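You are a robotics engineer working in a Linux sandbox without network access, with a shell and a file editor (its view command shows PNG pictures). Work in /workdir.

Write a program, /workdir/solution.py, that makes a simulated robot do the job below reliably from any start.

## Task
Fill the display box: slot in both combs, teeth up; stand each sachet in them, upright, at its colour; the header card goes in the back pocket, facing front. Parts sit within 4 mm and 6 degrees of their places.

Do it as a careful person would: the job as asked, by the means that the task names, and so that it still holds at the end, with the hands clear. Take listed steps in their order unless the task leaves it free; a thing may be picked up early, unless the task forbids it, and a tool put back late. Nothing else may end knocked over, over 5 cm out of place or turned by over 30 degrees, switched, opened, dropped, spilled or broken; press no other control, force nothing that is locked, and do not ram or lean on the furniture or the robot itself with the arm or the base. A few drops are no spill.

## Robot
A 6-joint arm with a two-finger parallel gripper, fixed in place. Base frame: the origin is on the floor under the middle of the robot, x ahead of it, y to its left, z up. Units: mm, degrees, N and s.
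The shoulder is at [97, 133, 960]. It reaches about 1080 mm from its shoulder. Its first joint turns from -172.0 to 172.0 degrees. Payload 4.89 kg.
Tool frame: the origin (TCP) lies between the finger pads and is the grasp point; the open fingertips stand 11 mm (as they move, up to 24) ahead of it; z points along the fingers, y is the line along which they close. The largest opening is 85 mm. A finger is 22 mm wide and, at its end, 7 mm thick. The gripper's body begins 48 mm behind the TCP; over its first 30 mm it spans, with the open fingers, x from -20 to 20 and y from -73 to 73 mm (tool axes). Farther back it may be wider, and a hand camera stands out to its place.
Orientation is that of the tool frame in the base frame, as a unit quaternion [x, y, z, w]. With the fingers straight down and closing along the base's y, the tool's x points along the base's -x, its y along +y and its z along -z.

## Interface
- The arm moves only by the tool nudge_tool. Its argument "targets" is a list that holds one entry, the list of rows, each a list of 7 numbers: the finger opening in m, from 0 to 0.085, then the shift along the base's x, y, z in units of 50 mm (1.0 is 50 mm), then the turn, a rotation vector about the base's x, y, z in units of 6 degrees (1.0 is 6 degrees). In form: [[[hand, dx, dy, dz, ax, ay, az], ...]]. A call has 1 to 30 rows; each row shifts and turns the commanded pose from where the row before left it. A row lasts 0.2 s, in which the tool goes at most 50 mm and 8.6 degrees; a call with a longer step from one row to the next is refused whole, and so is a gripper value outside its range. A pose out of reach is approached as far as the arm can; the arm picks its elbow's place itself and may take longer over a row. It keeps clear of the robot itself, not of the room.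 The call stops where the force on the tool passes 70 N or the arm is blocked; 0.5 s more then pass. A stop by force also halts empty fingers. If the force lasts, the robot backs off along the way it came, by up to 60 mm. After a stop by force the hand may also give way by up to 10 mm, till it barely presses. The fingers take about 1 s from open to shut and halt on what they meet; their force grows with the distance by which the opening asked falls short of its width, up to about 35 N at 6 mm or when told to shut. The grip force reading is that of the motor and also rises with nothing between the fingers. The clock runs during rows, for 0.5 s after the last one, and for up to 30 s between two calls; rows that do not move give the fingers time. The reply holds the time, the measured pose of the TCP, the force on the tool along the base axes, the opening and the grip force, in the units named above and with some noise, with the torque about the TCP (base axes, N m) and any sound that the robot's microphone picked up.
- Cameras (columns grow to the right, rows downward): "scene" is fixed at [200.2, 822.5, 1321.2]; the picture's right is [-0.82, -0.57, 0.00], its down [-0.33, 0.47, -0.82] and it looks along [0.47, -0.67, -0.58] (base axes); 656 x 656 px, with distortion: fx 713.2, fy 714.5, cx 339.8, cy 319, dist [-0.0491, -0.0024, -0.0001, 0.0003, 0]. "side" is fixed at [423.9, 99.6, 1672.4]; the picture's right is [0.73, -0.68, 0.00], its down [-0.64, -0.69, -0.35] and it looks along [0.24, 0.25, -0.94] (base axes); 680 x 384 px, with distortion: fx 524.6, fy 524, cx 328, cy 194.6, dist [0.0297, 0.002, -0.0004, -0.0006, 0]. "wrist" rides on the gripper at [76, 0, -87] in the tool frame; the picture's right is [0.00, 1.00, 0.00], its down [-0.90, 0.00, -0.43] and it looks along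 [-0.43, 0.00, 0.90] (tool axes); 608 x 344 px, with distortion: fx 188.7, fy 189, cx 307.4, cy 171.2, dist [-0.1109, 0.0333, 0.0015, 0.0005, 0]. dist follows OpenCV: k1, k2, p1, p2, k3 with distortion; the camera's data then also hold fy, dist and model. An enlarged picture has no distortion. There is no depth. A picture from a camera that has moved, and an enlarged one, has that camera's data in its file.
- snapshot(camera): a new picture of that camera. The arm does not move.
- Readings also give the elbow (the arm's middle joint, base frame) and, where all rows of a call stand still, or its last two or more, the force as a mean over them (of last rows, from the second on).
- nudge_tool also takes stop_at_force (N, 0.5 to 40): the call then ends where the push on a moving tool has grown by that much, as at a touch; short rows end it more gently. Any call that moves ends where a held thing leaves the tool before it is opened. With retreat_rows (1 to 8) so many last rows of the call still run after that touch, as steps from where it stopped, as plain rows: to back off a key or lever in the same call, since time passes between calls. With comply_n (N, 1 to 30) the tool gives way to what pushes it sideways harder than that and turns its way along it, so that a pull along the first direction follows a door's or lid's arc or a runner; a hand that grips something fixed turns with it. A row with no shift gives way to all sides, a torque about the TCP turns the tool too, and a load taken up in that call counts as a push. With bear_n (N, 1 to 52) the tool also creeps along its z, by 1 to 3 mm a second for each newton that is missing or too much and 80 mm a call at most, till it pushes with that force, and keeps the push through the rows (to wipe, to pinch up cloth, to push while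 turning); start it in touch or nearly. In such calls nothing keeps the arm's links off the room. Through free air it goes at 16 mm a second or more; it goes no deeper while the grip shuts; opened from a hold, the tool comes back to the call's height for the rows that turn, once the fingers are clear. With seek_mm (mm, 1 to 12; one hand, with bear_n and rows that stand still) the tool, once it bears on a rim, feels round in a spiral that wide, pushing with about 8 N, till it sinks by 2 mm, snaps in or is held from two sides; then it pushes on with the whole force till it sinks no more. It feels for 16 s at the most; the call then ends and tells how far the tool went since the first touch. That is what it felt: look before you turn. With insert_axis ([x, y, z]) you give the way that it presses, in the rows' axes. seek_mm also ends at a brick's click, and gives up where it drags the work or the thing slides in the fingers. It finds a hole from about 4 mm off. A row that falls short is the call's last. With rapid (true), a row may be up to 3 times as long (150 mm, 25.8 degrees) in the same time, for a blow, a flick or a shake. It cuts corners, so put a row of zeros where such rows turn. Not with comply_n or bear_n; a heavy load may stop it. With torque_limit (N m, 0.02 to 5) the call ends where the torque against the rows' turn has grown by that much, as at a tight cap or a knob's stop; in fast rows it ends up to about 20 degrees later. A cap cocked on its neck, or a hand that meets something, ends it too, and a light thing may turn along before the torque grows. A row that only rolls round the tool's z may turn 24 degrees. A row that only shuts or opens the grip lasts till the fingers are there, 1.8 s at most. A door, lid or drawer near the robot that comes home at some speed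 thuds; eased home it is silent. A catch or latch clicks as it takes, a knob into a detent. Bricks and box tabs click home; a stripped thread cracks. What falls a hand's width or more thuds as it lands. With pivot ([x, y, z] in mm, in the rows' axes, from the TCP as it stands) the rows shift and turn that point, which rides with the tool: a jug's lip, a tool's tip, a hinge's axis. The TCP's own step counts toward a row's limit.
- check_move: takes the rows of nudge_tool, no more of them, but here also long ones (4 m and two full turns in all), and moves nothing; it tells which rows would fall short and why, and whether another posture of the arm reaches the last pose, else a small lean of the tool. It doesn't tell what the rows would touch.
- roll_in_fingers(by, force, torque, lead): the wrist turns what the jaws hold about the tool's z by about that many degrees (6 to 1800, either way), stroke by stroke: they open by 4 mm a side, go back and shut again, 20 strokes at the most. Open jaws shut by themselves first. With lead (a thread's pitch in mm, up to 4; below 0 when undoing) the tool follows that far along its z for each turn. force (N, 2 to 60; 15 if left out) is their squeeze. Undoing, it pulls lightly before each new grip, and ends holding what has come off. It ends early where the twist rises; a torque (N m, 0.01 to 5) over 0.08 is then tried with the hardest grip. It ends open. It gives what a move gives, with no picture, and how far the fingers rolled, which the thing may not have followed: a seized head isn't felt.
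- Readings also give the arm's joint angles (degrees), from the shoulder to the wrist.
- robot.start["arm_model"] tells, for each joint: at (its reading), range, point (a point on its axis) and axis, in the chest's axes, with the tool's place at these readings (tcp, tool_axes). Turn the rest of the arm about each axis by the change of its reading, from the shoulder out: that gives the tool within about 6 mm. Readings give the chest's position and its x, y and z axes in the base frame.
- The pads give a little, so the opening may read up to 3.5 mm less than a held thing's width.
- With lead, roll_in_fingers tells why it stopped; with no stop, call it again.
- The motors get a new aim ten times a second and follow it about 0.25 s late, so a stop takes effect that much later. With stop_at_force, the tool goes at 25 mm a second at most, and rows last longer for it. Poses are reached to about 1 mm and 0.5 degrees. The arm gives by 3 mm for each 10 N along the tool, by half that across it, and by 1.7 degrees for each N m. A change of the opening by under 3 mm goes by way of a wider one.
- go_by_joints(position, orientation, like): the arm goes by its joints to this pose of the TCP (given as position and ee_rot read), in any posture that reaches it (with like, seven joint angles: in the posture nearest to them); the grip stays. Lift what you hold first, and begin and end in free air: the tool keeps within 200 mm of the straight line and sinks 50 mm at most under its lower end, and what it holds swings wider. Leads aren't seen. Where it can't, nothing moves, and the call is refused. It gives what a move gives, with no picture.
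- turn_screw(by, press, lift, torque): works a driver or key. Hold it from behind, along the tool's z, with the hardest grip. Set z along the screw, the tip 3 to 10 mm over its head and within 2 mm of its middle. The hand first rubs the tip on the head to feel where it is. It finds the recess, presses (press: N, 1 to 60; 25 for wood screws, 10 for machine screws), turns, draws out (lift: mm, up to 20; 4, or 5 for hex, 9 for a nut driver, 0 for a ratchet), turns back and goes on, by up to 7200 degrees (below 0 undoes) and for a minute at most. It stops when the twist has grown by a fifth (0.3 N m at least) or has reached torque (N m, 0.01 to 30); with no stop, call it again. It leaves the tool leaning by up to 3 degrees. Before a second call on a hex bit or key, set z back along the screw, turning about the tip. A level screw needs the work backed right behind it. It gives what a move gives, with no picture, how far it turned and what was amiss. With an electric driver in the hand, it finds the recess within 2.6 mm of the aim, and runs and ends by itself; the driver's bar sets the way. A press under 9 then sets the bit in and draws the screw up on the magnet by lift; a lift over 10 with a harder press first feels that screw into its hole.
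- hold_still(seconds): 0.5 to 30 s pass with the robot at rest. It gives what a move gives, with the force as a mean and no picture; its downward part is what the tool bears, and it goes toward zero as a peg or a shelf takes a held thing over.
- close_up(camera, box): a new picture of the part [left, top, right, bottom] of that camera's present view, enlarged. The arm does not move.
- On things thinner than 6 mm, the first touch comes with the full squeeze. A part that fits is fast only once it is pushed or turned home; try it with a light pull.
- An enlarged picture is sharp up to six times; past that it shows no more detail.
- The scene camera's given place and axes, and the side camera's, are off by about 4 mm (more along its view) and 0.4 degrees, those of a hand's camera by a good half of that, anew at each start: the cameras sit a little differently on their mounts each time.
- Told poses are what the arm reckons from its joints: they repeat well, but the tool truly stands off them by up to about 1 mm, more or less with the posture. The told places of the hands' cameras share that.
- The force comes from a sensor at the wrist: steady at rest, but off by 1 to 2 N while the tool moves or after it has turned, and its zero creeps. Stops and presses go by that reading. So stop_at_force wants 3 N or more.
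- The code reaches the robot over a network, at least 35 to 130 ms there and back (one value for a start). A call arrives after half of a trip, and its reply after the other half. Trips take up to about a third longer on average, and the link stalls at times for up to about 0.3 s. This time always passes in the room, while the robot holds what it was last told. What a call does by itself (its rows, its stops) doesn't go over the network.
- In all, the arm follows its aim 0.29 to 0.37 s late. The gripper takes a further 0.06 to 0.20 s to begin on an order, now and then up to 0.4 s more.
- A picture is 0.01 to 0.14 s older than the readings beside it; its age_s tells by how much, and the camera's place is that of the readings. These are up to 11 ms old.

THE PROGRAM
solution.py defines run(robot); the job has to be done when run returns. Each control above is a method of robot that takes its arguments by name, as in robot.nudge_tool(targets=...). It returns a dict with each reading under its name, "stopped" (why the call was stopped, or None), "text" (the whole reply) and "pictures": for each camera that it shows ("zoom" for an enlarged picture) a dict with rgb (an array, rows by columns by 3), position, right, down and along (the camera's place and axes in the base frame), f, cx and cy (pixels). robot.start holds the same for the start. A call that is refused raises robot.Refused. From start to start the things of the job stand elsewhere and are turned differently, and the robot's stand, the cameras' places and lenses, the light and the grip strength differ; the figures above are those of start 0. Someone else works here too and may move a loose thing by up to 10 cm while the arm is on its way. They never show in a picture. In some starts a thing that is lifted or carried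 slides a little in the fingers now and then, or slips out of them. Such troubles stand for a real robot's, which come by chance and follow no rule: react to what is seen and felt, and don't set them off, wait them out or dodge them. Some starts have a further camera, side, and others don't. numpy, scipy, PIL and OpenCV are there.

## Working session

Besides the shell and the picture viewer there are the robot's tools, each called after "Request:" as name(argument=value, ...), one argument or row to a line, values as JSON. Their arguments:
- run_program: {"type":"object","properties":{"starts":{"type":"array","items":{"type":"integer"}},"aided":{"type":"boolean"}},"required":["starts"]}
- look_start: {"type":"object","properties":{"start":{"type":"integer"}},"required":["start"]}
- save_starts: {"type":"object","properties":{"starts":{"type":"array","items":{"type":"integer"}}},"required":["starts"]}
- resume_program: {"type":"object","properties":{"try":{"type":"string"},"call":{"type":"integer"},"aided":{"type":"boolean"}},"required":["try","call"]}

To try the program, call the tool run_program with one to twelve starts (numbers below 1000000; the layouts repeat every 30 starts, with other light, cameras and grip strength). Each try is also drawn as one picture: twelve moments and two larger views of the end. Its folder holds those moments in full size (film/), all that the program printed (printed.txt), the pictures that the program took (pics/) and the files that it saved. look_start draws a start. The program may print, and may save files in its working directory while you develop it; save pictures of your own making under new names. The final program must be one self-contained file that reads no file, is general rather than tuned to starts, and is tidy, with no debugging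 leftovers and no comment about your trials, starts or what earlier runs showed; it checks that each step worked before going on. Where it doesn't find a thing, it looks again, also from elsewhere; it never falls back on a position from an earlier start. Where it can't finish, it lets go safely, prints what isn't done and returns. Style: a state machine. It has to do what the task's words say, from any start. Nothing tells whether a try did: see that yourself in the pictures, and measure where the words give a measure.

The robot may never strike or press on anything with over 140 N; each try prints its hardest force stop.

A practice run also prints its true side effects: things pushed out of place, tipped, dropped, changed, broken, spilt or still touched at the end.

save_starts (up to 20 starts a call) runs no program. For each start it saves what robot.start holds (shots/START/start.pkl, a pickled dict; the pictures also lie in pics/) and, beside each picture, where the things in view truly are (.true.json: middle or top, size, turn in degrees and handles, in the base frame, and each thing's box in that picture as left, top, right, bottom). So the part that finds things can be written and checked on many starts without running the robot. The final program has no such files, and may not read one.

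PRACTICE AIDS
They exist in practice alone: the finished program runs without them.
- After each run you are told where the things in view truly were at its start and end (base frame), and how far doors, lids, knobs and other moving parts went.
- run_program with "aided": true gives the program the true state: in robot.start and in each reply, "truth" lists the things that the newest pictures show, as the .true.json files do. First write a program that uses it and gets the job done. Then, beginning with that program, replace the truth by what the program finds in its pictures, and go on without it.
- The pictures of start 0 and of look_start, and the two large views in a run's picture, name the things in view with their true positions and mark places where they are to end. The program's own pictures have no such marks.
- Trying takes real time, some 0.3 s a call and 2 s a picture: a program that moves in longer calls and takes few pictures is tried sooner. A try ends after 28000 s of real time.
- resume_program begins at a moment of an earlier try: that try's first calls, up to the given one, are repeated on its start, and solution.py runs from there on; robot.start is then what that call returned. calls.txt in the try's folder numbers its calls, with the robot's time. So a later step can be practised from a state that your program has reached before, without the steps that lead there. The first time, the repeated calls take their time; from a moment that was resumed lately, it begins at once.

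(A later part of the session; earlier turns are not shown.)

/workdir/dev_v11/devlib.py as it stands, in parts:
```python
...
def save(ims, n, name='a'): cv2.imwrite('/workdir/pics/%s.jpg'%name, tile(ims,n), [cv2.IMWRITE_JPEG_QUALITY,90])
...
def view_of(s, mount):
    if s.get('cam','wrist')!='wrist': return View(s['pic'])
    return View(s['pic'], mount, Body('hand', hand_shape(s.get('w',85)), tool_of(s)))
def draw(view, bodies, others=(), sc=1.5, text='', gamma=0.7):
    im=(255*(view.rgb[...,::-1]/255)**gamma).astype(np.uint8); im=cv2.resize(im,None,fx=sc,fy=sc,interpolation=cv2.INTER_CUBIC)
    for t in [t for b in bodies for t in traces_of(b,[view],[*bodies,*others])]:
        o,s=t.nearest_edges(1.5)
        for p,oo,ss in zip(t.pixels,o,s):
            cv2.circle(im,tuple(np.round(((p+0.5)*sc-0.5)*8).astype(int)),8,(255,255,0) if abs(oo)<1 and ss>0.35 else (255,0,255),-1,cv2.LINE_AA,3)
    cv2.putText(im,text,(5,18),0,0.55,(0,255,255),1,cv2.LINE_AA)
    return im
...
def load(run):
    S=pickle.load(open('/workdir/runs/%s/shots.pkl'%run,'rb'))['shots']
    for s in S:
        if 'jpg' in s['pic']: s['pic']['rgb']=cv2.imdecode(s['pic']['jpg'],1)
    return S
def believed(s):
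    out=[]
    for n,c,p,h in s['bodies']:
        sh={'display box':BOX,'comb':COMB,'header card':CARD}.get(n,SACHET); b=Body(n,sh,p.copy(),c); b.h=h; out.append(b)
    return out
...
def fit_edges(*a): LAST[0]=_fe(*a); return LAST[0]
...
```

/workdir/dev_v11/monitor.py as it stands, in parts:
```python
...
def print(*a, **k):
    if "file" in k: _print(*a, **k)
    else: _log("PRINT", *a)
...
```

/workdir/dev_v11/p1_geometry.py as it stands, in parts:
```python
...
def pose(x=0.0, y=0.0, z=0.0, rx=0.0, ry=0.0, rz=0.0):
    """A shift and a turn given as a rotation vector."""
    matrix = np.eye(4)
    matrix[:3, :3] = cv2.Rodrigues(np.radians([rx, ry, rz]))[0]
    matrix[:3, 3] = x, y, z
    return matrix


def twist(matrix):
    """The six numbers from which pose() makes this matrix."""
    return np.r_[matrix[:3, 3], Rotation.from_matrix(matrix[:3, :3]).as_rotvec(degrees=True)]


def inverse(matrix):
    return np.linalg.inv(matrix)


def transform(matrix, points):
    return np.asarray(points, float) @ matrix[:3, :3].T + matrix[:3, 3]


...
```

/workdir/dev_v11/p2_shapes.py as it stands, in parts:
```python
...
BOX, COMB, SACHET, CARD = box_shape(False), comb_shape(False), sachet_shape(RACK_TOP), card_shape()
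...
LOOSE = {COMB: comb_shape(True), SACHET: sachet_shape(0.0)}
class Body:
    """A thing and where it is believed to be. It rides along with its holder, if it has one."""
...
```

```bash
cd /workdir/dev; cat p2_shapes.py p3_fit.py
```

```text
# ---------------------------------------------------------------- shapes of the things
# Each shape has its origin in the middle of its foot, x along its long side and z up.
# The box's y points to its back; the card's print faces -y.

BOX_HALF_X, BOX_HALF_Y, WALL, RIM, BACK_RIM, FLOOR = 107.0, 67.0, 3.0, 45.0, 57.0, 4.0
INNER_Y = (-64.0, 56.0)
MIDDLE_Y = sum(INNER_Y) / 2
GUIDES_Y = (MIDDLE_Y + 30.0, MIDDLE_Y - 30.0)
POCKET_Y = 61.5
STRIPE, STRIPE_HALF_Y = 63.5, 56.8
PITCH, SLOT, SPINE, SLOTS = 21.4, 6.4, 12.0, 9
COMB_SIZE = (207.0, 4.0, 42.0)
SACHET_SIZE = (115.0, 5.0, 80.0)
CARD_SIZE = (150.0, 3.0, 135.0)
LABEL_HALF, LABEL_FOOT = 43.0, 24.0
RACK_FLOOR, RACK_TOP = 4.0, 28.0
FINGERTIP = 24.0
COLOURS = ("green", "yellow", "red")


class Shape:
    """A hull to keep clear of, blocks that hide, and points on the edges that show in a picture."""

    def __init__(self, size, play=0.0):
        self.size = np.array(size, float)
        self.middle = pose(z=self.size[2] / 2)
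        self.play = play            # how far it may lean out of its believed place
        self.hull = np.array([[self.size * (-0.5, -0.5, 0), self.size * (0.5, 0.5, 1)]])
        self.blocks = np.zeros((0, 2, 3))
        self.points, self.tangents, self.lighter = (np.zeros((0, 3)) for _ in range(3))

    def add_block(self, xs, ys, zs):
        block = np.sort(np.array([xs, ys, zs], float), axis=1).T
        self.blocks = np.concatenate([self.blocks, block[None]])

    def add_edge(self, start, end, lighter=(0, 0, 0), spacing=5.0):
        """lighter points along the face on the edge's lighter side, where that is known."""
        start, end = np.array(start, float), np.array(end, float)
        count = max(1, round(norm(end - start) / spacing))
        steps = (np.arange(count)[:, None] + 0.5) / count
        self.points = np.r_[self.points, start + steps * (end - start)]
        self.tangents = np.r_[self.tangents, np.tile((end - start) / norm(end - start), (count, 1))]
        self.lighter = np.r_[self.lighter, np.tile(lighter, (count, 1))]

    def add_top(self, xs, ys, z, spacing=5.0):
        """The outline of a light face that looks up."""
        (x0, x1), (y0, y1) = sorted(xs), sorted(ys)
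        self.add_edge((x0, y0, z), (x1, y0, z), Y, spacing)
        self.add_edge((x0, y1, z), (x1, y1, z), -Y, spacing)
        self.add_edge((x0, y0, z), (x0, y1, z), X, spacing)
        self.add_edge((x1, y0, z), (x1, y1, z), -X, spacing)

    def skin(self, spacing=10.0):
        """Points on the faces of the blocks."""
        clouds = []
        for low, high in self.blocks:
            points = grid(*(np.linspace(a, b, int((b - a) / spacing) + 2) for a, b in zip(low, high)))
            clouds.append(points[np.any((points == low) | (points == high), axis=1)])
        return np.concatenate(clouds)


def box_shape(hollow):
    """Unless it is hollow, its hull takes in the space between its walls."""
    shape = Shape((2 * BOX_HALF_X, 2 * BOX_HALF_Y, BACK_RIM))
    outer, inner, back = BOX_HALF_X, BOX_HALF_X - WALL, BOX_HALF_Y - WALL
    shape.add_block((-outer, outer), (-BOX_HALF_Y, INNER_Y[0]), (0, RIM))
    shape.add_block((-outer, outer), (INNER_Y[1], INNER_Y[1] + WALL), (0, RIM))
    shape.add_block((-outer, outer), (back, BOX_HALF_Y), (0, BACK_RIM))
    shape.hull = np.array([[(-outer, -BOX_HALF_Y, 0), (outer, back, RIM)], shape.blocks[-1]])
    shape.add_top((-outer, outer), (back, BOX_HALF_Y), BACK_RIM)
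    shape.add_edge((-outer, -BOX_HALF_Y, RIM), (outer, -BOX_HALF_Y, RIM), Y)
    for side in (-1, 1):
        shape.add_block((side * inner, side * outer), (-BOX_HALF_Y, back), (0, RIM))
        shape.add_edge((side * outer, -BOX_HALF_Y, RIM), (side * outer, back, RIM), -side * X, 2.5)
        gaps = [INNER_Y[0], GUIDES_Y[1] - 9, GUIDES_Y[1] + 9, GUIDES_Y[0] - 9, GUIDES_Y[0] + 9, INNER_Y[1]]
        for y0, y1 in zip(gaps[::2], gaps[1::2]):
            shape.add_edge((side * inner, y0, RIM), (side * inner, y1, RIM), side * X, 2.5)
        for guide, way in itertools.product(GUIDES_Y, (-1, 1)):
            rib_x, rib_y = (side * (inner - 8), side * inner), guide + way * 8.5
            shape.add_block(rib_x, (guide + way * 4.0, rib_y), (0, RIM))
            shape.add_edge((rib_x[0], rib_y, RIM), (rib_x[1], rib_y, RIM), -way * Y, 2.5)
        for x in (side * 0.5 * STRIPE, side * 1.5 * STRIPE):
            shape.add_edge((x, MIDDLE_Y - STRIPE_HALF_Y, FLOOR), (x, MIDDLE_Y + STRIPE_HALF_Y, FLOOR))
        y = MIDDLE_Y + side * STRIPE_HALF_Y
        shape.add_edge((-1.5 * STRIPE, y, FLOOR), (1.5 * STRIPE, y, FLOOR))
    if hollow:
        shape.hull = np.r_[shape.blocks, [[(-outer, -BOX_HALF_Y, 0), (outer, back, FLOOR)]]]
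    return shape


def comb_shape(loose):
    """A loose comb also shows its foot, and may show a face."""
    shape = Shape(COMB_SIZE)
    half_x, half_y, top = shape.size / (2, 2, 1)
    bevel_x, shoulder = 3.0, top - 5.0
    shape.add_block((-half_x, half_x), (-half_y, half_y), (0, SPINE))
    for middle in (np.arange(SLOTS + 1) - SLOTS / 2) * PITCH:
        x0, x1 = np.clip(middle + np.array([-1, 1]) * (PITCH - SLOT) / 2, -half_x, half_x)
        shape.add_block((x0, x1), (-half_y, half_y), (0, shoulder))
        shape.add_block((x0 + bevel_x, x1 - bevel_x), (-half_y, half_y), (0, top))
        shape.add_top((x0 + bevel_x, x1 - bevel_x), (-half_y, half_y), top, 2.5)
        for x, way in ((x0, 1), (x1, -1)):
            shape.add_edge((x, -half_y, shoulder), (x, half_y, shoulder), (way * bevel_x, 0, 5.0), 2.0)
            for y in (-half_y, half_y):
                shape.add_edge((x, y, SPINE), (x, y, shoulder), spacing=6.0 if loose else 12.0)
    for middle in (np.arange(SLOTS) - (SLOTS - 1) / 2) * PITCH:
        shape.add_top((middle - SLOT / 2, middle + SLOT / 2), (-half_y, half_y), SPINE, 4.0)
    for y in (-half_y, half_y) * loose:
        shape.add_edge((-half_x, y, 0), (half_x, y, 0), Z)
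    return shape


def sachet_shape(hidden):
    """hidden is how much of it a rack covers."""
    shape = Shape(SACHET_SIZE, play=2.5)
    half_x, _, top = shape.size / (2, 2, 1)
    shape.add_block((1 - half_x, half_x - 1), (-0.2, 0.2), (1, top - 1))
    shape.add_block((-38, 38), (-2, 2), (10, top - 10))
    for half, z in ((half_x, 0.0), (LABEL_HALF, LABEL_FOOT), (half_x, top)):
        if z >= hidden:
            shape.add_edge((-half, 0, z), (half, 0, z), spacing=4.0)
    for side in (-1, 1):
        shape.add_edge((side * half_x, 0, hidden), (side * half_x, 0, top), spacing=4.0)
        for y in (-1.0, 1.0):
            shape.add_edge((side * LABEL_HALF, y, max(hidden, LABEL_FOOT)), (side * LABEL_HALF, y, top), spacing=4.0)
    return shape


def card_shape():
    shape = Shape(CARD_SIZE)
    half_x, half_y, top = shape.size / (2, 2, 1)
    shape.add_block((-half_x, half_x), (-half_y, half_y), (0, top))
    for y in (-half_y, half_y):
        shape.add_edge((-half_x, y, top), (half_x, y, top), spacing=4.0)
        for x in (-half_x, half_x):
            shape.add_edge((x, y, RACK_TOP), (x, y, top), spacing=4.0)
    return shape


def rack_shape(size):
    """A part's share of its rack, from the floor of its slot up."""
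    shape = Shape(size)
    shape.blocks = shape.hull
    return shape


def fingertip(opening):
    """How far the fingers reach ahead of the tool's origin."""
    return FINGERTIP - 13.0 * (opening / 85.0) ** 2.5


def hand_shape(opening):
    """The gripper in the tool frame: its body, then each finger from the tip back."""
    shape = Shape((40, 146, 100))
    half, rise = opening / 2, FINGERTIP - fingertip(opening)
    shape.add_block((-20, 20), (-73, 73), (-100, -48))
    for side in (-1, 1):
        shape.add_block((-11, 11), (side * half, side * (half + 7.5)), (-14 - rise, 24 - rise))
        shape.add_block((-11, 11), (side * half, side * (half + 14)), (-14 - rise, 18 - rise))
        shape.add_block((-18, 18), (side * 0.8 * half, side * (half + 30)), (-35 - rise, -13 - rise))
        shape.add_block((-20, 20), (side * 0.4 * half, side * (0.6 * half + 46)), (-55 - rise, -30 - rise))
    return shape


def wrist_shape():
    """What stands behind the fingers: knuckles, body, camera and the arm's last link."""
    shape = Shape((150, 146, 290))
    shape.add_block((-14, 14), (-33, 33), (-24, -17))
    shape.add_block((-14, 14), (-52, 52), (-40, -26))
    shape.add_block((-20, 20), (-73, 73), (-78, -42))
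    shape.add_block((-45, 45), (-45, 45), (-290, -78))
    shape.add_block((-57, 100), (-20, 20), (-115, -75))
    return shape


BOX, COMB, SACHET, CARD = box_shape(False), comb_shape(False), sachet_shape(RACK_TOP), card_shape()
HOLLOW_BOX = box_shape(True)
LOOSE = {COMB: comb_shape(True), SACHET: sachet_shape(0.0)}


class Body:
    """A thing and where it is believed to be. It rides along with its holder, if it has one."""

    def __init__(self, name, shape, local, colour=None, holder=None):
        self.name, self.shape, self.colour = name, shape, colour
        self.holder, self.local = holder, local

    @property
    def pose(self):
        return self.local if self.holder is None else self.holder.pose @ self.local

    @pose.setter
    def pose(self, matrix):
        self.local = matrix if self.holder is None else inverse(self.holder.pose) @ matrix

    def attach(self, holder):
        matrix, self.holder = self.pose, holder
        self.pose = matrix

    def corners(self):
        half_x, half_y, height = self.shape.size / (2, 2, 1)
        return transform(self.pose, grid((-half_x, half_x), (-half_y, half_y), (0, height)))

    def distances(self, points):
        """From each of the points to the thing's hull."""
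        local = transform(inverse(self.pose), points)
        return np.min([np.linalg.norm(local - np.clip(local, low, high), axis=1) for low, high in self.shape.hull], axis=0)

    def distance(self, points):
        return self.distances(points).min()


def misplacement(part, target):
    """The distance of the part's middle from where the target pose has it, and the angle between them."""
    error = twist(inverse(target @ part.shape.middle) @ part.pose @ part.shape.middle)
    return norm(error[:3]), norm(error[3:])
# ---------------------------------------------------------------- measuring in pictures

def lens_matrix(picture):
    return np.array([[picture["f"], 0, picture["cx"]], [0, picture["fy"], picture["cy"]], [0, 0, 1]], float)


class View:
    """An undistorted picture. mount is the camera's six-number offset from its told pose."""

    def __init__(self, picture, mount=None, hand=None):
        self.rgb = np.asarray(picture["rgb"], np.float32)
        self.f, self.centre = picture["f"], np.array([picture["cx"], picture["cy"]])
        if "dist" in picture:
            self.rgb = cv2.undistort(self.rgb, lens_matrix(picture), np.array(picture["dist"], float), None,
                                     lens_matrix(dict(picture, fy=self.f)))
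        axes = np.array([picture["right"], picture["down"], picture["along"]], float).T
        self.told = pose(*picture["position"])
        self.told[:3, :3] = Rotation.from_matrix(axes).as_matrix()
        self.mount = np.zeros(6) if mount is None else mount
        self.hand = hand

    @property
    def pose(self):
        return self.told @ pose(*self.mount)

    def project(self, points, camera=None):
        local = transform(inverse(self.pose if camera is None else camera), points)
        return self.centre + self.f * local[..., :2] / np.maximum(local[..., 2:], 1.0)

    def shows(self, points, bodies, own=None, border=3):
        """Which points of the body own lie in the picture, hidden neither by a body nor by the hand."""
        pixels = self.project(points)
        seen = np.all((pixels >= border) & (pixels < np.array(self.rgb.shape[1::-1]) - border), axis=1)
        for body in [*bodies, *([self.hand] if self.hand else [])]:
            back = inverse(body.pose)
            starts = transform(back, points[seen])[:, None]
            rays = transform(back, self.pose[:3, 3]) - starts
            rays[rays == 0] = 1e-9
            margin = (0.0 if body is own else body.shape.play) - 0.1
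            low = (body.shape.blocks[:, 0] - margin - starts) / rays
            high = (body.shape.blocks[:, 1] + margin - starts) / rays
            enter, leave = np.minimum(low, high).max(axis=2), np.maximum(low, high).min(axis=2)
            seen[seen] = ~np.any((np.maximum(enter, 0.002) < leave) & (enter < 0.9), axis=1)
        return seen

    def sample(self, image, pixels):
        pixels = np.asarray(pixels, np.float32)
        return cv2.remap(image, pixels[..., 0], pixels[..., 1], cv2.INTER_LINEAR, borderMode=cv2.BORDER_REPLICATE)

    @cached_property
    def colours(self):
        return colour_maps(self.rgb)

    @cached_property
    def uncovered(self):
        """One where the picture shows the room, zero on the hand and on the border."""
        height, width = self.rgb.shape[:2]
        pixels = grid(np.linspace(0, width - 1, 80), np.linspace(0, height - 1, 60), 0)
        rays = np.c_[(pixels[:, :2] - self.centre) / self.f, np.ones(len(pixels))]
        seen = self.shows(transform(self.pose, 300 * rays), []).reshape(80, 60).T
        return cv2.resize(seen.astype(np.float32), (width, height), interpolation=cv2.INTER_NEAREST)


class Trace:
    """The visible edge points of a body in one view, and the contrast across each."""

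    STEP = 0.5

    def __init__(self, view, body, others):
        self.view = view
        points = transform(body.pose, body.shape.points)
        tangents, lighter = body.shape.tangents @ body.pose[:3, :3].T, body.shape.lighter @ body.pose[:3, :3].T
        pixels = view.project(points)
        along = view.project(points + tangents) - pixels
        length = np.linalg.norm(along, axis=1)
        scale = view.f / np.linalg.norm(points - view.pose[:3, 3], axis=1)
        self.seen = view.shows(points, {body, *others}, body) & (length > 0.15 * scale)
        self.points, self.pixels = points[self.seen], pixels[self.seen]
        self.along = along[self.seen] / length[self.seen, None]
        self.across = self.along[:, ::-1] * (1, -1)
        towards = view.project(self.points + 0.1 * lighter[self.seen]) - self.pixels
        self.polarity = np.sign(np.round(np.sum(towards * self.across, axis=1), 3))

    def scan(self, reach):
        """Measure the contrast up to reach pixels to either side of each point."""
        self.half = int(np.ceil(reach / self.STEP)) + 2
        offsets = np.arange(-self.half - 6, self.half + 7) * self.STEP
        line = self.pixels[:, None] + offsets[:, None] * self.across[:, None]
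        profile = np.mean([self.view.sample(self.view.rgb, line + k * self.along[:, None])
                           for k in (-2, -1, 0, 1, 2)], axis=0)
        slope = gaussian_filter1d(profile, 0.7 / self.STEP, axis=1, order=1)[:, 6:-6] / self.STEP
        level = gaussian_filter1d(profile.mean(axis=2), 2 / self.STEP, axis=1)[:, 6:-6]
        self.slope = np.linalg.norm(slope, axis=2)
        contrast = self.slope / (level + 25)
        wrong_way = self.polarity[:, None] * slope.sum(axis=2) < 0
        self.strength = np.where(wrong_way, 0.3, 1.0) * contrast ** 2 / (contrast ** 2 + 0.07 ** 2)
        self.peaks = np.zeros(self.slope.shape, bool)
        self.peaks[:, 1:-1] = (self.slope[:, 1:-1] >= self.slope[:, :-2]) & (self.slope[:, 1:-1] > self.slope[:, 2:])

    def nearest_edges(self, reach):
        """The offset in pixels and the strength of the best edge near each point."""
        self.scan(reach)
        offsets = np.arange(-self.half, self.half + 1) * self.STEP
        merit = self.peaks * self.strength * np.exp(-0.5 * (offsets / (0.7 * reach)) ** 2)
        rows, best = np.arange(len(merit)), np.clip(merit.argmax(axis=1), 1, 2 * self.half - 1)
        before, peak, after = (self.slope[rows, best + k] for k in (-1, 0, 1))
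        fraction = np.clip(0.5 * (before - after) / np.minimum(before - 2 * peak + after, -1e-6), -0.5, 0.5)
        return offsets[best] + fraction * self.STEP, (self.peaks * self.strength)[rows, best]

    def sensitivity(self, frame):
        """Pixels across each edge for a unit of each of the six motions of a frame."""
        arms = self.points - frame[:3, 3]
        motions = [*frame[:3, :3].T, *(np.radians(np.cross(axis, arms)) for axis in frame[:3, :3].T)]
        return np.stack([np.sum((self.view.project(self.points + 0.1 * motion) - self.pixels) * self.across, axis=1)
                         for motion in motions], axis=1) / 0.1


def traces_of(body, views, others):
    traces = [Trace(view, body, others) for view in views]
    return [trace for trace in traces if len(trace.points) >= 4]


def search_edges(body, views, others, spans, frame):
    """Try the motions of the frame within spans on a grid; move the body by the best one."""
    traces = traces_of(body, views, others)
    if not traces:
        return
    spans = np.array(spans, float)
    gains = np.concatenate([trace.sensitivity(frame) for trace in traces])
    sweep = spans * np.sqrt(np.mean(gains ** 2, axis=0))
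    step = 0.6
    while np.prod(2 * np.ceil(sweep / step) + 1) * len(gains) > 1.5e7:
        step *= 1.15
    axes = [np.linspace(-span, span, 2 * int(np.ceil(pixels / step)) + 1) for span, pixels in zip(spans, sweep)]
    motions = np.stack(np.meshgrid(*axes, indexing="ij"), axis=-1).reshape(-1, 6).astype(np.float32)
    for trace in traces:
        trace.scan(min(150.0, (np.abs(gains) @ spans).max()) + 2)
    ridges = np.concatenate([trace.peaks * trace.strength for trace in traces])
    ridges = maximum_filter1d(ridges, 1 + 2 * int(step / Trace.STEP), axis=1)
    ridges = gaussian_filter1d(ridges, max(0.6, 0.5 * step) / Trace.STEP, axis=1).astype(np.float32)
    half = traces[0].half
    score = np.zeros(len(motions), np.float32)
    for ridge, gain in zip(ridges, (gains / Trace.STEP).astype(np.float32)):
        score += ridge.take((motions @ gain + (half + 0.5)).astype(np.int32), mode="clip")
    score *= 1 - 0.02 * np.sum((motions / np.maximum(spans, 1e-6)) ** 2, axis=1)
    body.pose = frame @ pose(*motions[score.argmax()]) @ inverse(frame) @ body.pose


def fit_edges(body, views, others, searches, spread):
    """Move the body onto its edges; return the share of them that agree, along the axis where it is least.

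    searches lists the spans of coarse searches, and spread how far each of the six motions
    is expected to go. Both are in the body's axes, about the middle of its top.
    """
    offset = pose(z=body.shape.size[2])
    start = body.pose @ offset
    for spans in searches:
        search_edges(body, views, others, spans, body.pose @ offset)
    stiffness = 1 / np.maximum(spread, 1e-3) ** 2
    for reach in (2.5, 2.0, 1.5, 1.5):
        traces = traces_of(body, views, others)
        if not traces:
            return 0.0
        frame = body.pose @ offset
        gains = np.concatenate([trace.sensitivity(frame) for trace in traces])
        offsets, strengths = np.concatenate([trace.nearest_edges(reach) for trace in traces], axis=1)
        gone, motion = twist(inverse(start) @ frame), np.zeros(6)
        for _ in range(5):
            weights = strengths / (1 + ((offsets - gains @ motion) / (0.35 * reach)) ** 2)
            weighted = gains.T * weights
            motion = np.linalg.solve(weighted @ gains + np.diag(stiffness), weighted @ offsets - stiffness * gone)
        body.pose = frame @ pose(*motion) @ inverse(offset)
    agree = (np.abs(offsets - gains @ motion) < 1.0) & (strengths > 0.35)
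    votes = gains[:, :3] ** 2 / np.sum(gains[:, :3] ** 2, axis=1, keepdims=True)
    return float(np.min((agree @ votes + 4 * agree.mean()) / (votes.sum(axis=0) + 4)))


def calibrate(box, views, least):
    """Find the hand camera's offset, and the box's pose, from views of the box, at least so many of which must fit."""
    mount = views[0].mount
    matches = []
    for view in views:
        seen = Body(box.name, BOX, box.pose, box.colour)
        if fit_edges(seen, [view], [], [(16, 16, 0, 0, 0, 2.5), (2, 2, 7, 0, 0, 0)], (9, 9, 5, 0.6, 0.6, 3)) < 0.6:
            continue
        trace = Trace(view, seen, [])
        offsets, strengths = trace.nearest_edges(1.5)
        matches.append((view, transform(inverse(seen.pose), trace.points), trace.across,
                        trace.pixels + offsets[:, None] * trace.across, np.sqrt(strengths)))
    if len(matches) < least:
        return False
    start = box.pose
    spread = np.r_[2.5, 2.5, 2.5, 0.25, 0.25, 0.25, 20, 20, 10, 5, np.tile([0.3, 0.3, 0.3, 0.05, 0.05, 0.05], len(matches))]

    def box_pose(values):
        return start @ pose(*values[6:9], 0, 0, values[9])

    def misfits(values):
        parts = [values / spread]
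        for (view, points, across, pixels, weights), play in zip(matches, values[10:].reshape(-1, 6)):
            camera = view.told @ pose(*values[:6]) @ pose(*play)
            off = np.sum((view.project(transform(box_pose(values), points), camera) - pixels) * across, axis=1)
            parts.append(weights * np.sign(off) * np.sqrt(2 * np.hypot(1, off / 0.5) - 2) * 0.5)
        return np.concatenate(parts)

    values = least_squares(misfits, np.zeros(len(spread)), x_scale=spread, diff_step=1e-4).x
    if np.abs(values / spread).max() > 5:
        return False
    mount[:] = values[:6]
    box.pose = box_pose(values)
    return True
```

```bash
cd /workdir/dev; cat devlib.py combcases.py | head -90; cat > t69.py <<'E'
from devlib import *
r='042_start4'
S=load(r)
ims=[]
for i in (31,32,33,34):
    s=S[i]; im=(255*(s['pic']['rgb'][...,::-1]/255)**0.8).astype(np.uint8); ims.append(cv2.resize(im,(608,344)))
save(ims,2)
E
python3 t69.py
```

```text
import pickle, glob, sys, time, os
D=os.path.dirname(os.path.abspath(__file__))
for f in sorted(glob.glob(D+'/p[0-9]_*.py')): exec(compile(open(f).read(), f, 'exec'))
np.set_printoptions(precision=2, suppress=True, linewidth=170)
def tile(ims, n):
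    h=max(i.shape[0] for i in ims)+4; w=max(i.shape[1] for i in ims)+4
    o=np.zeros(((len(ims)+n-1)//n*h,n*w,3),np.uint8)
    for k,i in enumerate(ims): o[k//n*h:k//n*h+i.shape[0],k%n*w:k%n*w+i.shape[1]]=i
    return o
def save(ims, n, name='a'): cv2.imwrite('/workdir/pics/%s.jpg'%name, tile(ims,n), [cv2.IMWRITE_JPEG_QUALITY,90])
def tool_of(s):
    T=pose(*s['p']); T[:3,:3]=Rotation.from_quat(s['q']).as_matrix(); return T
def view_of(s, mount):
    if s.get('cam','wrist')!='wrist': return View(s['pic'])
    return View(s['pic'], mount, Body('hand', hand_shape(s.get('w',85)), tool_of(s)))
def draw(view, bodies, others=(), sc=1.5, text='', gamma=0.7):
    im=(255*(view.rgb[...,::-1]/255)**gamma).astype(np.uint8); im=cv2.resize(im,None,fx=sc,fy=sc,interpolation=cv2.INTER_CUBIC)
    for t in [t for b in bodies for t in traces_of(b,[view],[*bodies,*others])]:
        o,s=t.nearest_edges(1.5)
        for p,oo,ss in zip(t.pixels,o,s):
            cv2.circle(im,tuple(np.round(((p+0.5)*sc-0.5)*8).astype(int)),8,(255,255,0) if abs(oo)<1 and ss>0.35 else (255,0,255),-1,cv2.LINE_AA,3)
    cv2.putText(im,text,(5,18),0,0.55,(0,255,255),1,cv2.LINE_AA)
    return im
def bodies_of(truth):
    out=[]
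    for t in truth:
        n=t['name']
        if 'yaw' not in t: continue
        sh={'display box':BOX,'card comb':COMB,'header card':CARD}.get(n); yaw=t['yaw']; col=None
        if n.endswith(' sachet'): sh=SACHET; col={'mint':'green','chamomile':'yellow','hibiscus':'red'}[n.split()[0]]
        if sh is None: continue
        z=720 if n.endswith(('rack','box')) else t['centre'][2]-sh.size[2]/2
        out.append(Body(n,sh,pose(*t['centre'][:2],z,0,0,yaw),col))
    return out
def load(run):
    S=pickle.load(open('/workdir/runs/%s/shots.pkl'%run,'rb'))['shots']
    for s in S:
        if 'jpg' in s['pic']: s['pic']['rgb']=cv2.imdecode(s['pic']['jpg'],1)
    return S
def believed(s):
    out=[]
    for n,c,p,h in s['bodies']:
        sh={'display box':BOX,'comb':COMB,'header card':CARD}.get(n,SACHET); b=Body(n,sh,p.copy(),c); b.h=h; out.append(b)
    return out
NAMES={"comb": "card comb", "green sachet": "mint sachet", "yellow sachet": "chamomile sachet", "red sachet": "hibiscus sachet"}
def true_of(b,truth):
    c=transform(b.pose,b.shape.size*(0,0,.5)); T=[t for t in truth if t['name']==NAMES.get(b.name,b.name) and 'yaw' in t]
    if not T: return np.full(3,np.nan),np.nan,np.nan
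    t=min(T,key=lambda t:norm(t['centre']-c))
    return (c-t['centre'])@pose(rz=heading(b.pose))[:3,:3], wrapped(heading(b.pose)-t['yaw'],180), t['tilt']
LAST=[0]; _fe=fit_edges
def fit_edges(*a): LAST[0]=_fe(*a); return LAST[0]
def runs(n): return sorted((r[14:] for r in glob.glob('/workdir/runs/%s_start*'%n)),key=lambda r:int(r.split('start')[1]))
from devlib import *
def cases(names, only=()):
  for run in [r for n in names.split(',') for r in runs(n)]:
    if only and run.split('start')[1] not in only: continue
    A=load(run); S=[s for s in A if s['tag'].startswith('seek')][:7]
    if not S: continue
    last=[s for s in A if any(b[3]=='arm' for b in s['bodies']) and s['call']<S[0]['call']][-1]
    guess=[b[2] for b in last['bodies'] if b[3]=='arm'][0]
    V=[view_of(s,s['mount']) for s in S[-4:]]; B=believed(S[-1])
    for b in B:
        if b.shape is COMB: b.colour='white'
    T=[t for s in S[-4:] for t in s['truth'] if t['name']=='card comb' and all(norm(transform(b.pose,(0,0,21))-t['centre'])>6 for b in B if b.shape is COMB)]
    if not T: continue
    T=T[-1]
    yield run,V,B,T,Body('comb',COMB,guess,'white'),np.r_[T['centre'][0]-20,T['centre'][1]-20,B[0].pose[2,3]]
```

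View /workdir/pics/a.jpg

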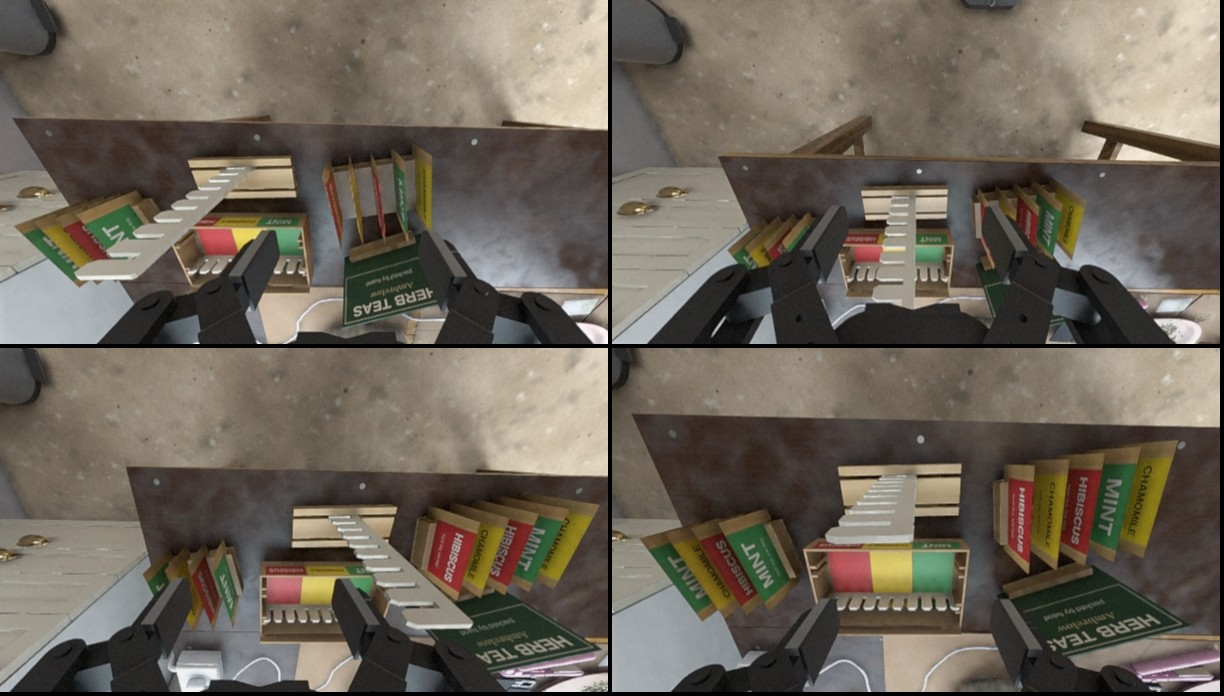

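```bash
cd /workdir/dev; cat > t69.py <<'E'
from devlib import *
r='042_start4'
S=load(r); V=[view_of(s,s['mount']) for s in S[31:35]]; B=believed(S[34])
print([(b.name) for b in B if b.shape is COMB])
c=[b for b in B if b.shape is COMB and abs(b.pose[2,0])>0.9][0]; O=[b for b in B if b is not c]
T=[t for t in S[34]['truth'] if t['name']=='card comb'];print(T)
print(c.pose, transform(c.pose,(0,0,21)))
for searches in ([(11, 4, 22, 0, 0, 1), (0, 8, 4, 16, 0, 0), (2, 2, 2, 4, 2, 1)], [(3,8,8,0,0,4),(2,2,2,4,2,1)], [(3,8,8,0,2,4),(2,2,2,4,2,1)],[(0,10,10,0,0,5),(4,2,2,4,2,1)],[(2,2,2,4,2,1)]):
    b=Body('comb',LOOSE[COMB],c.pose.copy(),'white'); a=fit_edges(b,V,O,searches,(8,)*6)
    print(searches,'%.2f'%a,twist(inverse(c.pose)@b.pose),transform(b.pose,(0,0,21)))
b=Body('comb',LOOSE[COMB],c.pose.copy(),'white')
save([draw(v,[b],O,sc=1.0) for v in V],2)
E
python3 t69.py
```

```text
['comb', 'comb']
[{'name': 'card comb', 'centre': [841.0, 389.0, 745.0], 'size': [207.0, 4.0, 42.0], 'yaw': -44.0, 'tilt': 0, 'foot_top_z': [724.0, 766.0]}, {'name': 'card comb', 'centre': [711.0, 279.0, 827.0], 'size': [207.0, 4.0, 42.0], 'yaw': -133.0, 'tilt': 90, 'foot_top_z': [724.0, 930.0]}]
[[  0.    -0.68   0.74 689.09]
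 [ -0.    -0.74  -0.68 287.79]
 [  1.     0.    -0.   829.25]
 [  0.     0.     0.     1.  ]] [704.58 273.61 829.16]
[(11, 4, 22, 0, 0, 1), (0, 8, 4, 16, 0, 0), (2, 2, 2, 4, 2, 1)] 0.36 [ 4.02 -5.33  0.32 -3.39  0.52 -0.98] [707.57 276.43 833.37]
[(3, 8, 8, 0, 0, 4), (2, 2, 2, 4, 2, 1)] 0.47 [-2.   -8.48  0.85 -0.54  0.14 -5.03] [710.79 279.16 827.21]
[(3, 8, 8, 0, 2, 4), (2, 2, 2, 4, 2, 1)] 0.47 [-2.   -8.48  0.85 -0.53  0.14 -5.03] [710.79 279.16 827.21]
[(0, 10, 10, 0, 0, 5), (4, 2, 2, 4, 2, 1)] 0.47 [-2.   -8.48  0.85 -0.53  0.14 -5.03] [710.79 279.16 827.21]
[(2, 2, 2, 4, 2, 1)] 0.28 [ 1.94 -1.04  0.11 -0.28  0.56  0.73] [705.29 274.22 831.3 ]
```

View /workdir/pics/a.jpg

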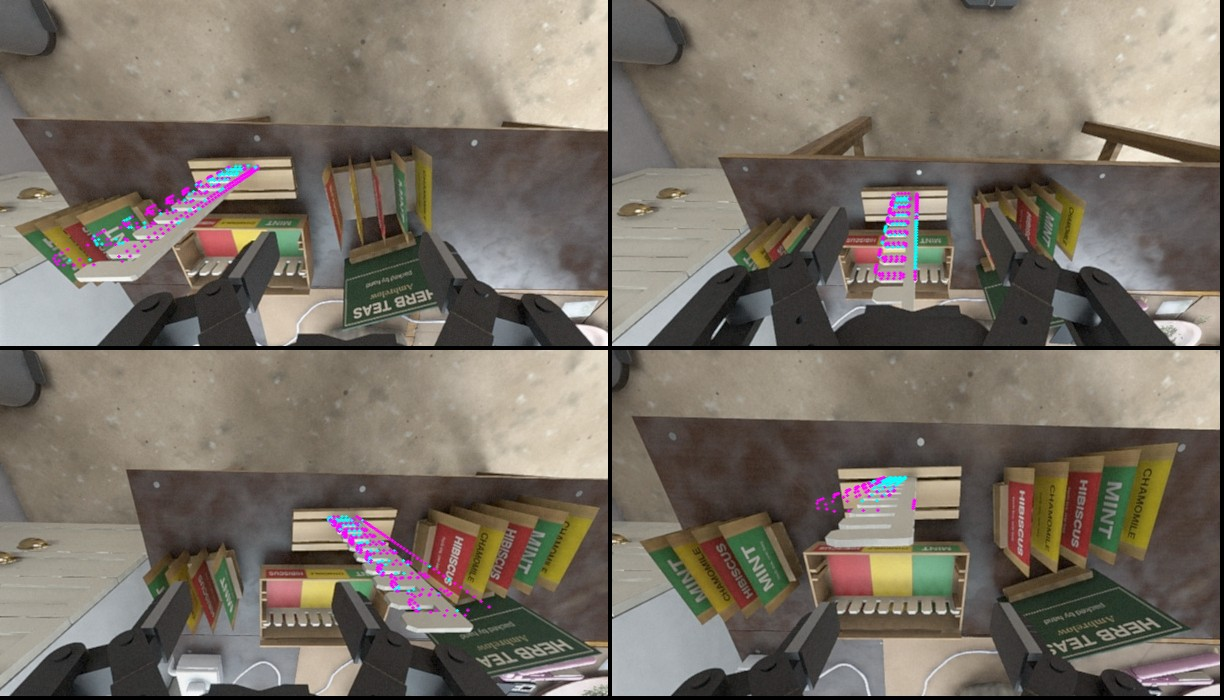

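```bash
cd /workdir/dev; cat p1_geometry.py | sed -n 1,68p; grep -n "FAIR_FIT\|SURE_FIT" p4_find.py | head -4; cat p6_arm.py
```

```text
"""Fill the display box with its two combs, the sachets and the header card.

Things are found by colour, then measured by fitting their known shapes to the edges in the
hand camera's pictures. Lengths are in mm and angles in degrees; poses are 4 x 4 matrices.
"""
import itertools
from collections import Counter
from dataclasses import dataclass, replace
from functools import cache, cached_property

import cv2
import numpy as np
from scipy.ndimage import gaussian_filter, gaussian_filter1d, map_coordinates, maximum_filter1d
from scipy.optimize import least_squares
from scipy.spatial.transform import Rotation

# ---------------------------------------------------------------- poses

X, Y, Z = np.eye(3)


def pose(x=0.0, y=0.0, z=0.0, rx=0.0, ry=0.0, rz=0.0):
    """A shift and a turn given as a rotation vector."""
    matrix = np.eye(4)
    matrix[:3, :3] = cv2.Rodrigues(np.radians([rx, ry, rz]))[0]
    matrix[:3, 3] = x, y, z
    return matrix


def twist(matrix):
    """The six numbers from which pose() makes this matrix."""
    return np.r_[matrix[:3, 3], Rotation.from_matrix(matrix[:3, :3]).as_rotvec(degrees=True)]


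def inverse(matrix):
    return np.linalg.inv(matrix)


def transform(matrix, points):
    return np.asarray(points, float) @ matrix[:3, :3].T + matrix[:3, 3]


def shifted(matrix, shift):
    """The pose moved by a vector of the base frame."""
    return pose(*shift) @ matrix


def turned(matrix, pivot, turn):
    """The pose turned about a point by a rotation vector, both of the base frame."""
    return pose(*pivot, *turn) @ pose(*-pivot) @ matrix


def heading(matrix):
    return np.degrees(np.arctan2(matrix[1, 0], matrix[0, 0]))


def wrapped(angle, period=360.0):
    return (angle + period / 2) % period - period / 2


def norm(vector):
    return float(np.linalg.norm(vector))


def grid(xs, ys, zs):
    return np.stack(np.meshgrid(xs, ys, zs, indexing="ij"), axis=-1).reshape(-1, 3).astype(float)


5:FAIR_FIT, SURE_FIT = 0.6, 0.8
132:        if fits[-1][0] > SURE_FIT:
# ---------------------------------------------------------------- the arm

SHOULDER, WRIST_LENGTH, WRIST_OFFSET, WRIST_LINK = np.array([60.0, 0.0, 960.0]), 242.0, 133.0, 100.0
MIN_REACH, MAX_STRETCH, SPARE_STRETCH, MAX_ROLL = 400.0, 806.0, 6.0, 170.0
WIDE_GAP, EMPTY_WIDTH, STRIDE = 15.0, 0.8, 40.0
DOWN = pose(ry=180)
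WRIST_SKIN = wrist_shape().skin(12.0)


class Mishap(Exception):
    """A step did not go as planned."""


def pointing(yaw, pitch=0.0):
    """Fingers down, the camera looking along yaw; pitch swings the fingers that way too."""
    return pose(rz=yaw) @ pose(ry=-pitch) @ DOWN


def bearing(point):
    return np.degrees(np.arctan2(point[1] - SHOULDER[1], point[0] - SHOULDER[0]))


def tilt_of(tool):
    return np.degrees(np.arccos(np.clip(-tool[2, 2], -1, 1)))


def uphill(tool):
    """The steepest way up along the pads."""
    way = Z - tool[2, 1] * tool[:3, 1]
    return way / norm(way)


def posture(tool):
    """How far upper arm and forearm stretch for this pose, and the first and last joint's angles."""
    wrist = tool[:3, 3] - WRIST_LENGTH * tool[:3, 2] - SHOULDER
    first = np.arctan2(wrist[1], wrist[0]) - np.arcsin(min(1.0, WRIST_OFFSET / norm(wrist[:2])))
    side = np.array([-np.sin(first), np.cos(first), 0.0])
    link = np.cross(tool[:3, 2], side)
    link /= norm(link)
    last = np.arctan2(link @ tool[:3, 1], -link @ tool[:3, 0])
    return norm(wrist - WRIST_OFFSET * side - WRIST_LINK * link), np.degrees(first), np.degrees(last)


def tilt_and_yaw(tool):
    """The tool's tilt from fingers down, as a rotation vector, and its yaw as the last joint counts it."""
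    axis = np.cross(-Z, tool[:3, 2])
    tilt = tilt_of(tool) * axis / max(norm(axis), 1e-9)
    _, first, last = posture(tool)
    return np.r_[tilt[:2], first - last + wrapped(heading(pose(0, 0, 0, *-tilt) @ tool @ DOWN) - first + last)]


def between(start, end, step):
    """Poses on the way from start to end, at most step mm and 7 degrees apart."""
    first, last = (np.r_[tool[:3, 3], tilt_and_yaw(tool)] for tool in (start, end))
    count = int(max(norm((last - first)[:3]) / step, norm((last - first)[3:]) / 7.0)) + 1
    return [pose(*values[:5]) @ pointing(values[5]) for values in np.linspace(first, last, count + 1)[1:]]


def leaned(tool, pivot, limit, axis=None, passing=False):
    """The pose, leaned towards the robot about a level axis just enough to be reached, or None.

    The arm's spare stretch is used only at the limit of the lean. Unless the hand is just passing,
    the pose must also leave room to the robot and to the last joint's end.
    """
    across = pose(rz=bearing(pivot))[:3, 1]
    axis = -across if axis is None else -np.sign(axis @ across) * axis
    for angle in np.arange(0, limit + 0.01, 0.5):
        candidate = turned(tool, pivot, angle * axis)
        stretch, _, last = posture(candidate)
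        if stretch <= MAX_STRETCH + SPARE_STRETCH * (angle == limit):
            roomy = abs(last) <= MAX_ROLL and norm((candidate[:3, 3] - SHOULDER)[:2]) > MIN_REACH
            return candidate if roomy or passing else None
    return None


class Arm:
    """Moves the tool to poses of the base frame, and takes pictures with the hand camera."""

    def __init__(self, robot):
        self.robot, self.reading = robot, robot.start
        self.lens = robot.start["pictures"]["wrist"]
        self.camera = inverse(self.pose) @ View(self.lens).told
        self.mount = np.zeros(6)
        self.opening = 85.0
        self.aim = self.pose        # the commanded pose, which the measured one scatters round

    @property
    def pose(self):
        matrix = pose(*self.reading["position"])
        matrix[:3, :3] = Rotation.from_quat(self.reading["ee_rot"]).as_matrix()
        return matrix

    @property
    def width(self):
        return self.reading["gripper_width"]

    @property
    def gripping(self):
        return self.width > self.opening + EMPTY_WIDTH

    def move(self, *targets, step=STRIDE, touch=None, rest=0):
        """Go through the poses. With touch (N), stop at a contact and return whether there was one."""
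        poses = [self.aim]
        for target in targets:
            poses += between(poses[-1], target, step)
        poses += poses[-1:] * rest
        rows = [[self.opening / 1000, *(b[:3, 3] - a[:3, 3]) / 50, *twist(b @ inverse(a))[3:] / 6]
                for a, b in zip(poses, poses[1:])]
        options = {"stop_at_force": touch} if touch else {}
        for first in range(0, len(rows), 30):
            self.reading = self.robot.nudge_tool(targets=[np.array(rows[first:first + 30]).tolist()], **options)
            self.aim, stopped = self.pose, self.reading["stopped"]
            if touch and stopped and "as much as was asked" in stopped:
                return True
            if stopped:
                raise Mishap(stopped)
        miss = twist(inverse(poses[-1]) @ self.pose)
        if norm(miss[:3]) > 6.0:
            raise Mishap("the arm fell short of its aim")
        if norm(miss[:3]) < 2.0:
            self.aim = poses[-1] @ pose(*0.25 * miss)
        return False

    def set_fingers(self, opening):
        self.opening = opening
        self.move(rest=3)

    def look(self, points, border=15.0):
        """An enlarged picture that just holds the points."""
        height, width = self.lens["rgb"].shape[:2]
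        local = transform(inverse(self.pose @ self.camera), points)
        rays = np.c_[np.clip(local[:, :2] / np.maximum(local[:, 2:], 10.0), -1.7, 1.7), np.ones(len(local))]
        pixels = cv2.projectPoints(rays, np.zeros(3), np.zeros(3), lens_matrix(self.lens),
                                   np.array(self.lens["dist"], float))[0][:, 0]
        low, high = np.clip([pixels.min(axis=0) - border, pixels.max(axis=0) + border], 0, (width, height))
        half = np.clip(np.max((high - low) / (width, height)), 0.3, 1.0) * np.array([width, height]) / 2
        middle = np.clip((low + high) / 2, half, (width, height) - half)
        reply = self.robot.close_up(camera="wrist", box=np.round(np.r_[middle - half, middle + half]).astype(int).tolist())
        return View(reply["pictures"]["zoom"], self.mount, Body("hand", hand_shape(self.width), self.pose))


def clearance(tools, points, bodies):
    """The least gap between the bodies and some points of the tool frame, over several poses."""
    cloud = np.concatenate([transform(tool, points) for tool in tools])
    cloud = cloud[cloud[:, 2] < max((body.corners()[:, 2].max() for body in bodies), default=0) + 30]
    return min((body.distance(cloud) for body in bodies if len(cloud)), default=30.0)


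def route(start, goal, points, bodies):
    """Waypoints from start to goal that lift the points of the tool frame clear over the bodies.

    They cross at the least height that leaves a wide gap, else as high as the arm can.
    """
    def passed(tool):
        return leaned(tool, tool[:3, 3] - 100 * Z, 30, passing=True)

    def gap(way):
        return clearance([tool for a, b in zip(way, way[1:]) for tool in between(a, b, 10.0)], points, bodies)

    least, found = min(WIDE_GAP, 0.8 * clearance([start, goal], points, bodies)), None
    for height in max(start[2, 3], goal[2, 3]) + np.arange(0, 260, 15):
        over = [tool if height - tool[2, 3] < 1 else passed(shifted(tool, (height - tool[2, 3]) * Z)) for tool in (start, goal)]
        if any(tool is None for tool in over):
            continue
        across = [over[0], *map(passed, between(*over, STRIDE)[:-1]), over[1]]
        if all(tool is not None for tool in across) and gap([start, *across, goal]) >= least:
            found = [start, *across, goal]
            if gap(across) >= WIDE_GAP:
                break
    if found is None:
        raise Mishap("there is no free way for the hand")
    return [b for a, b in zip(found, found[1:]) if not np.allclose(a, b)]
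```

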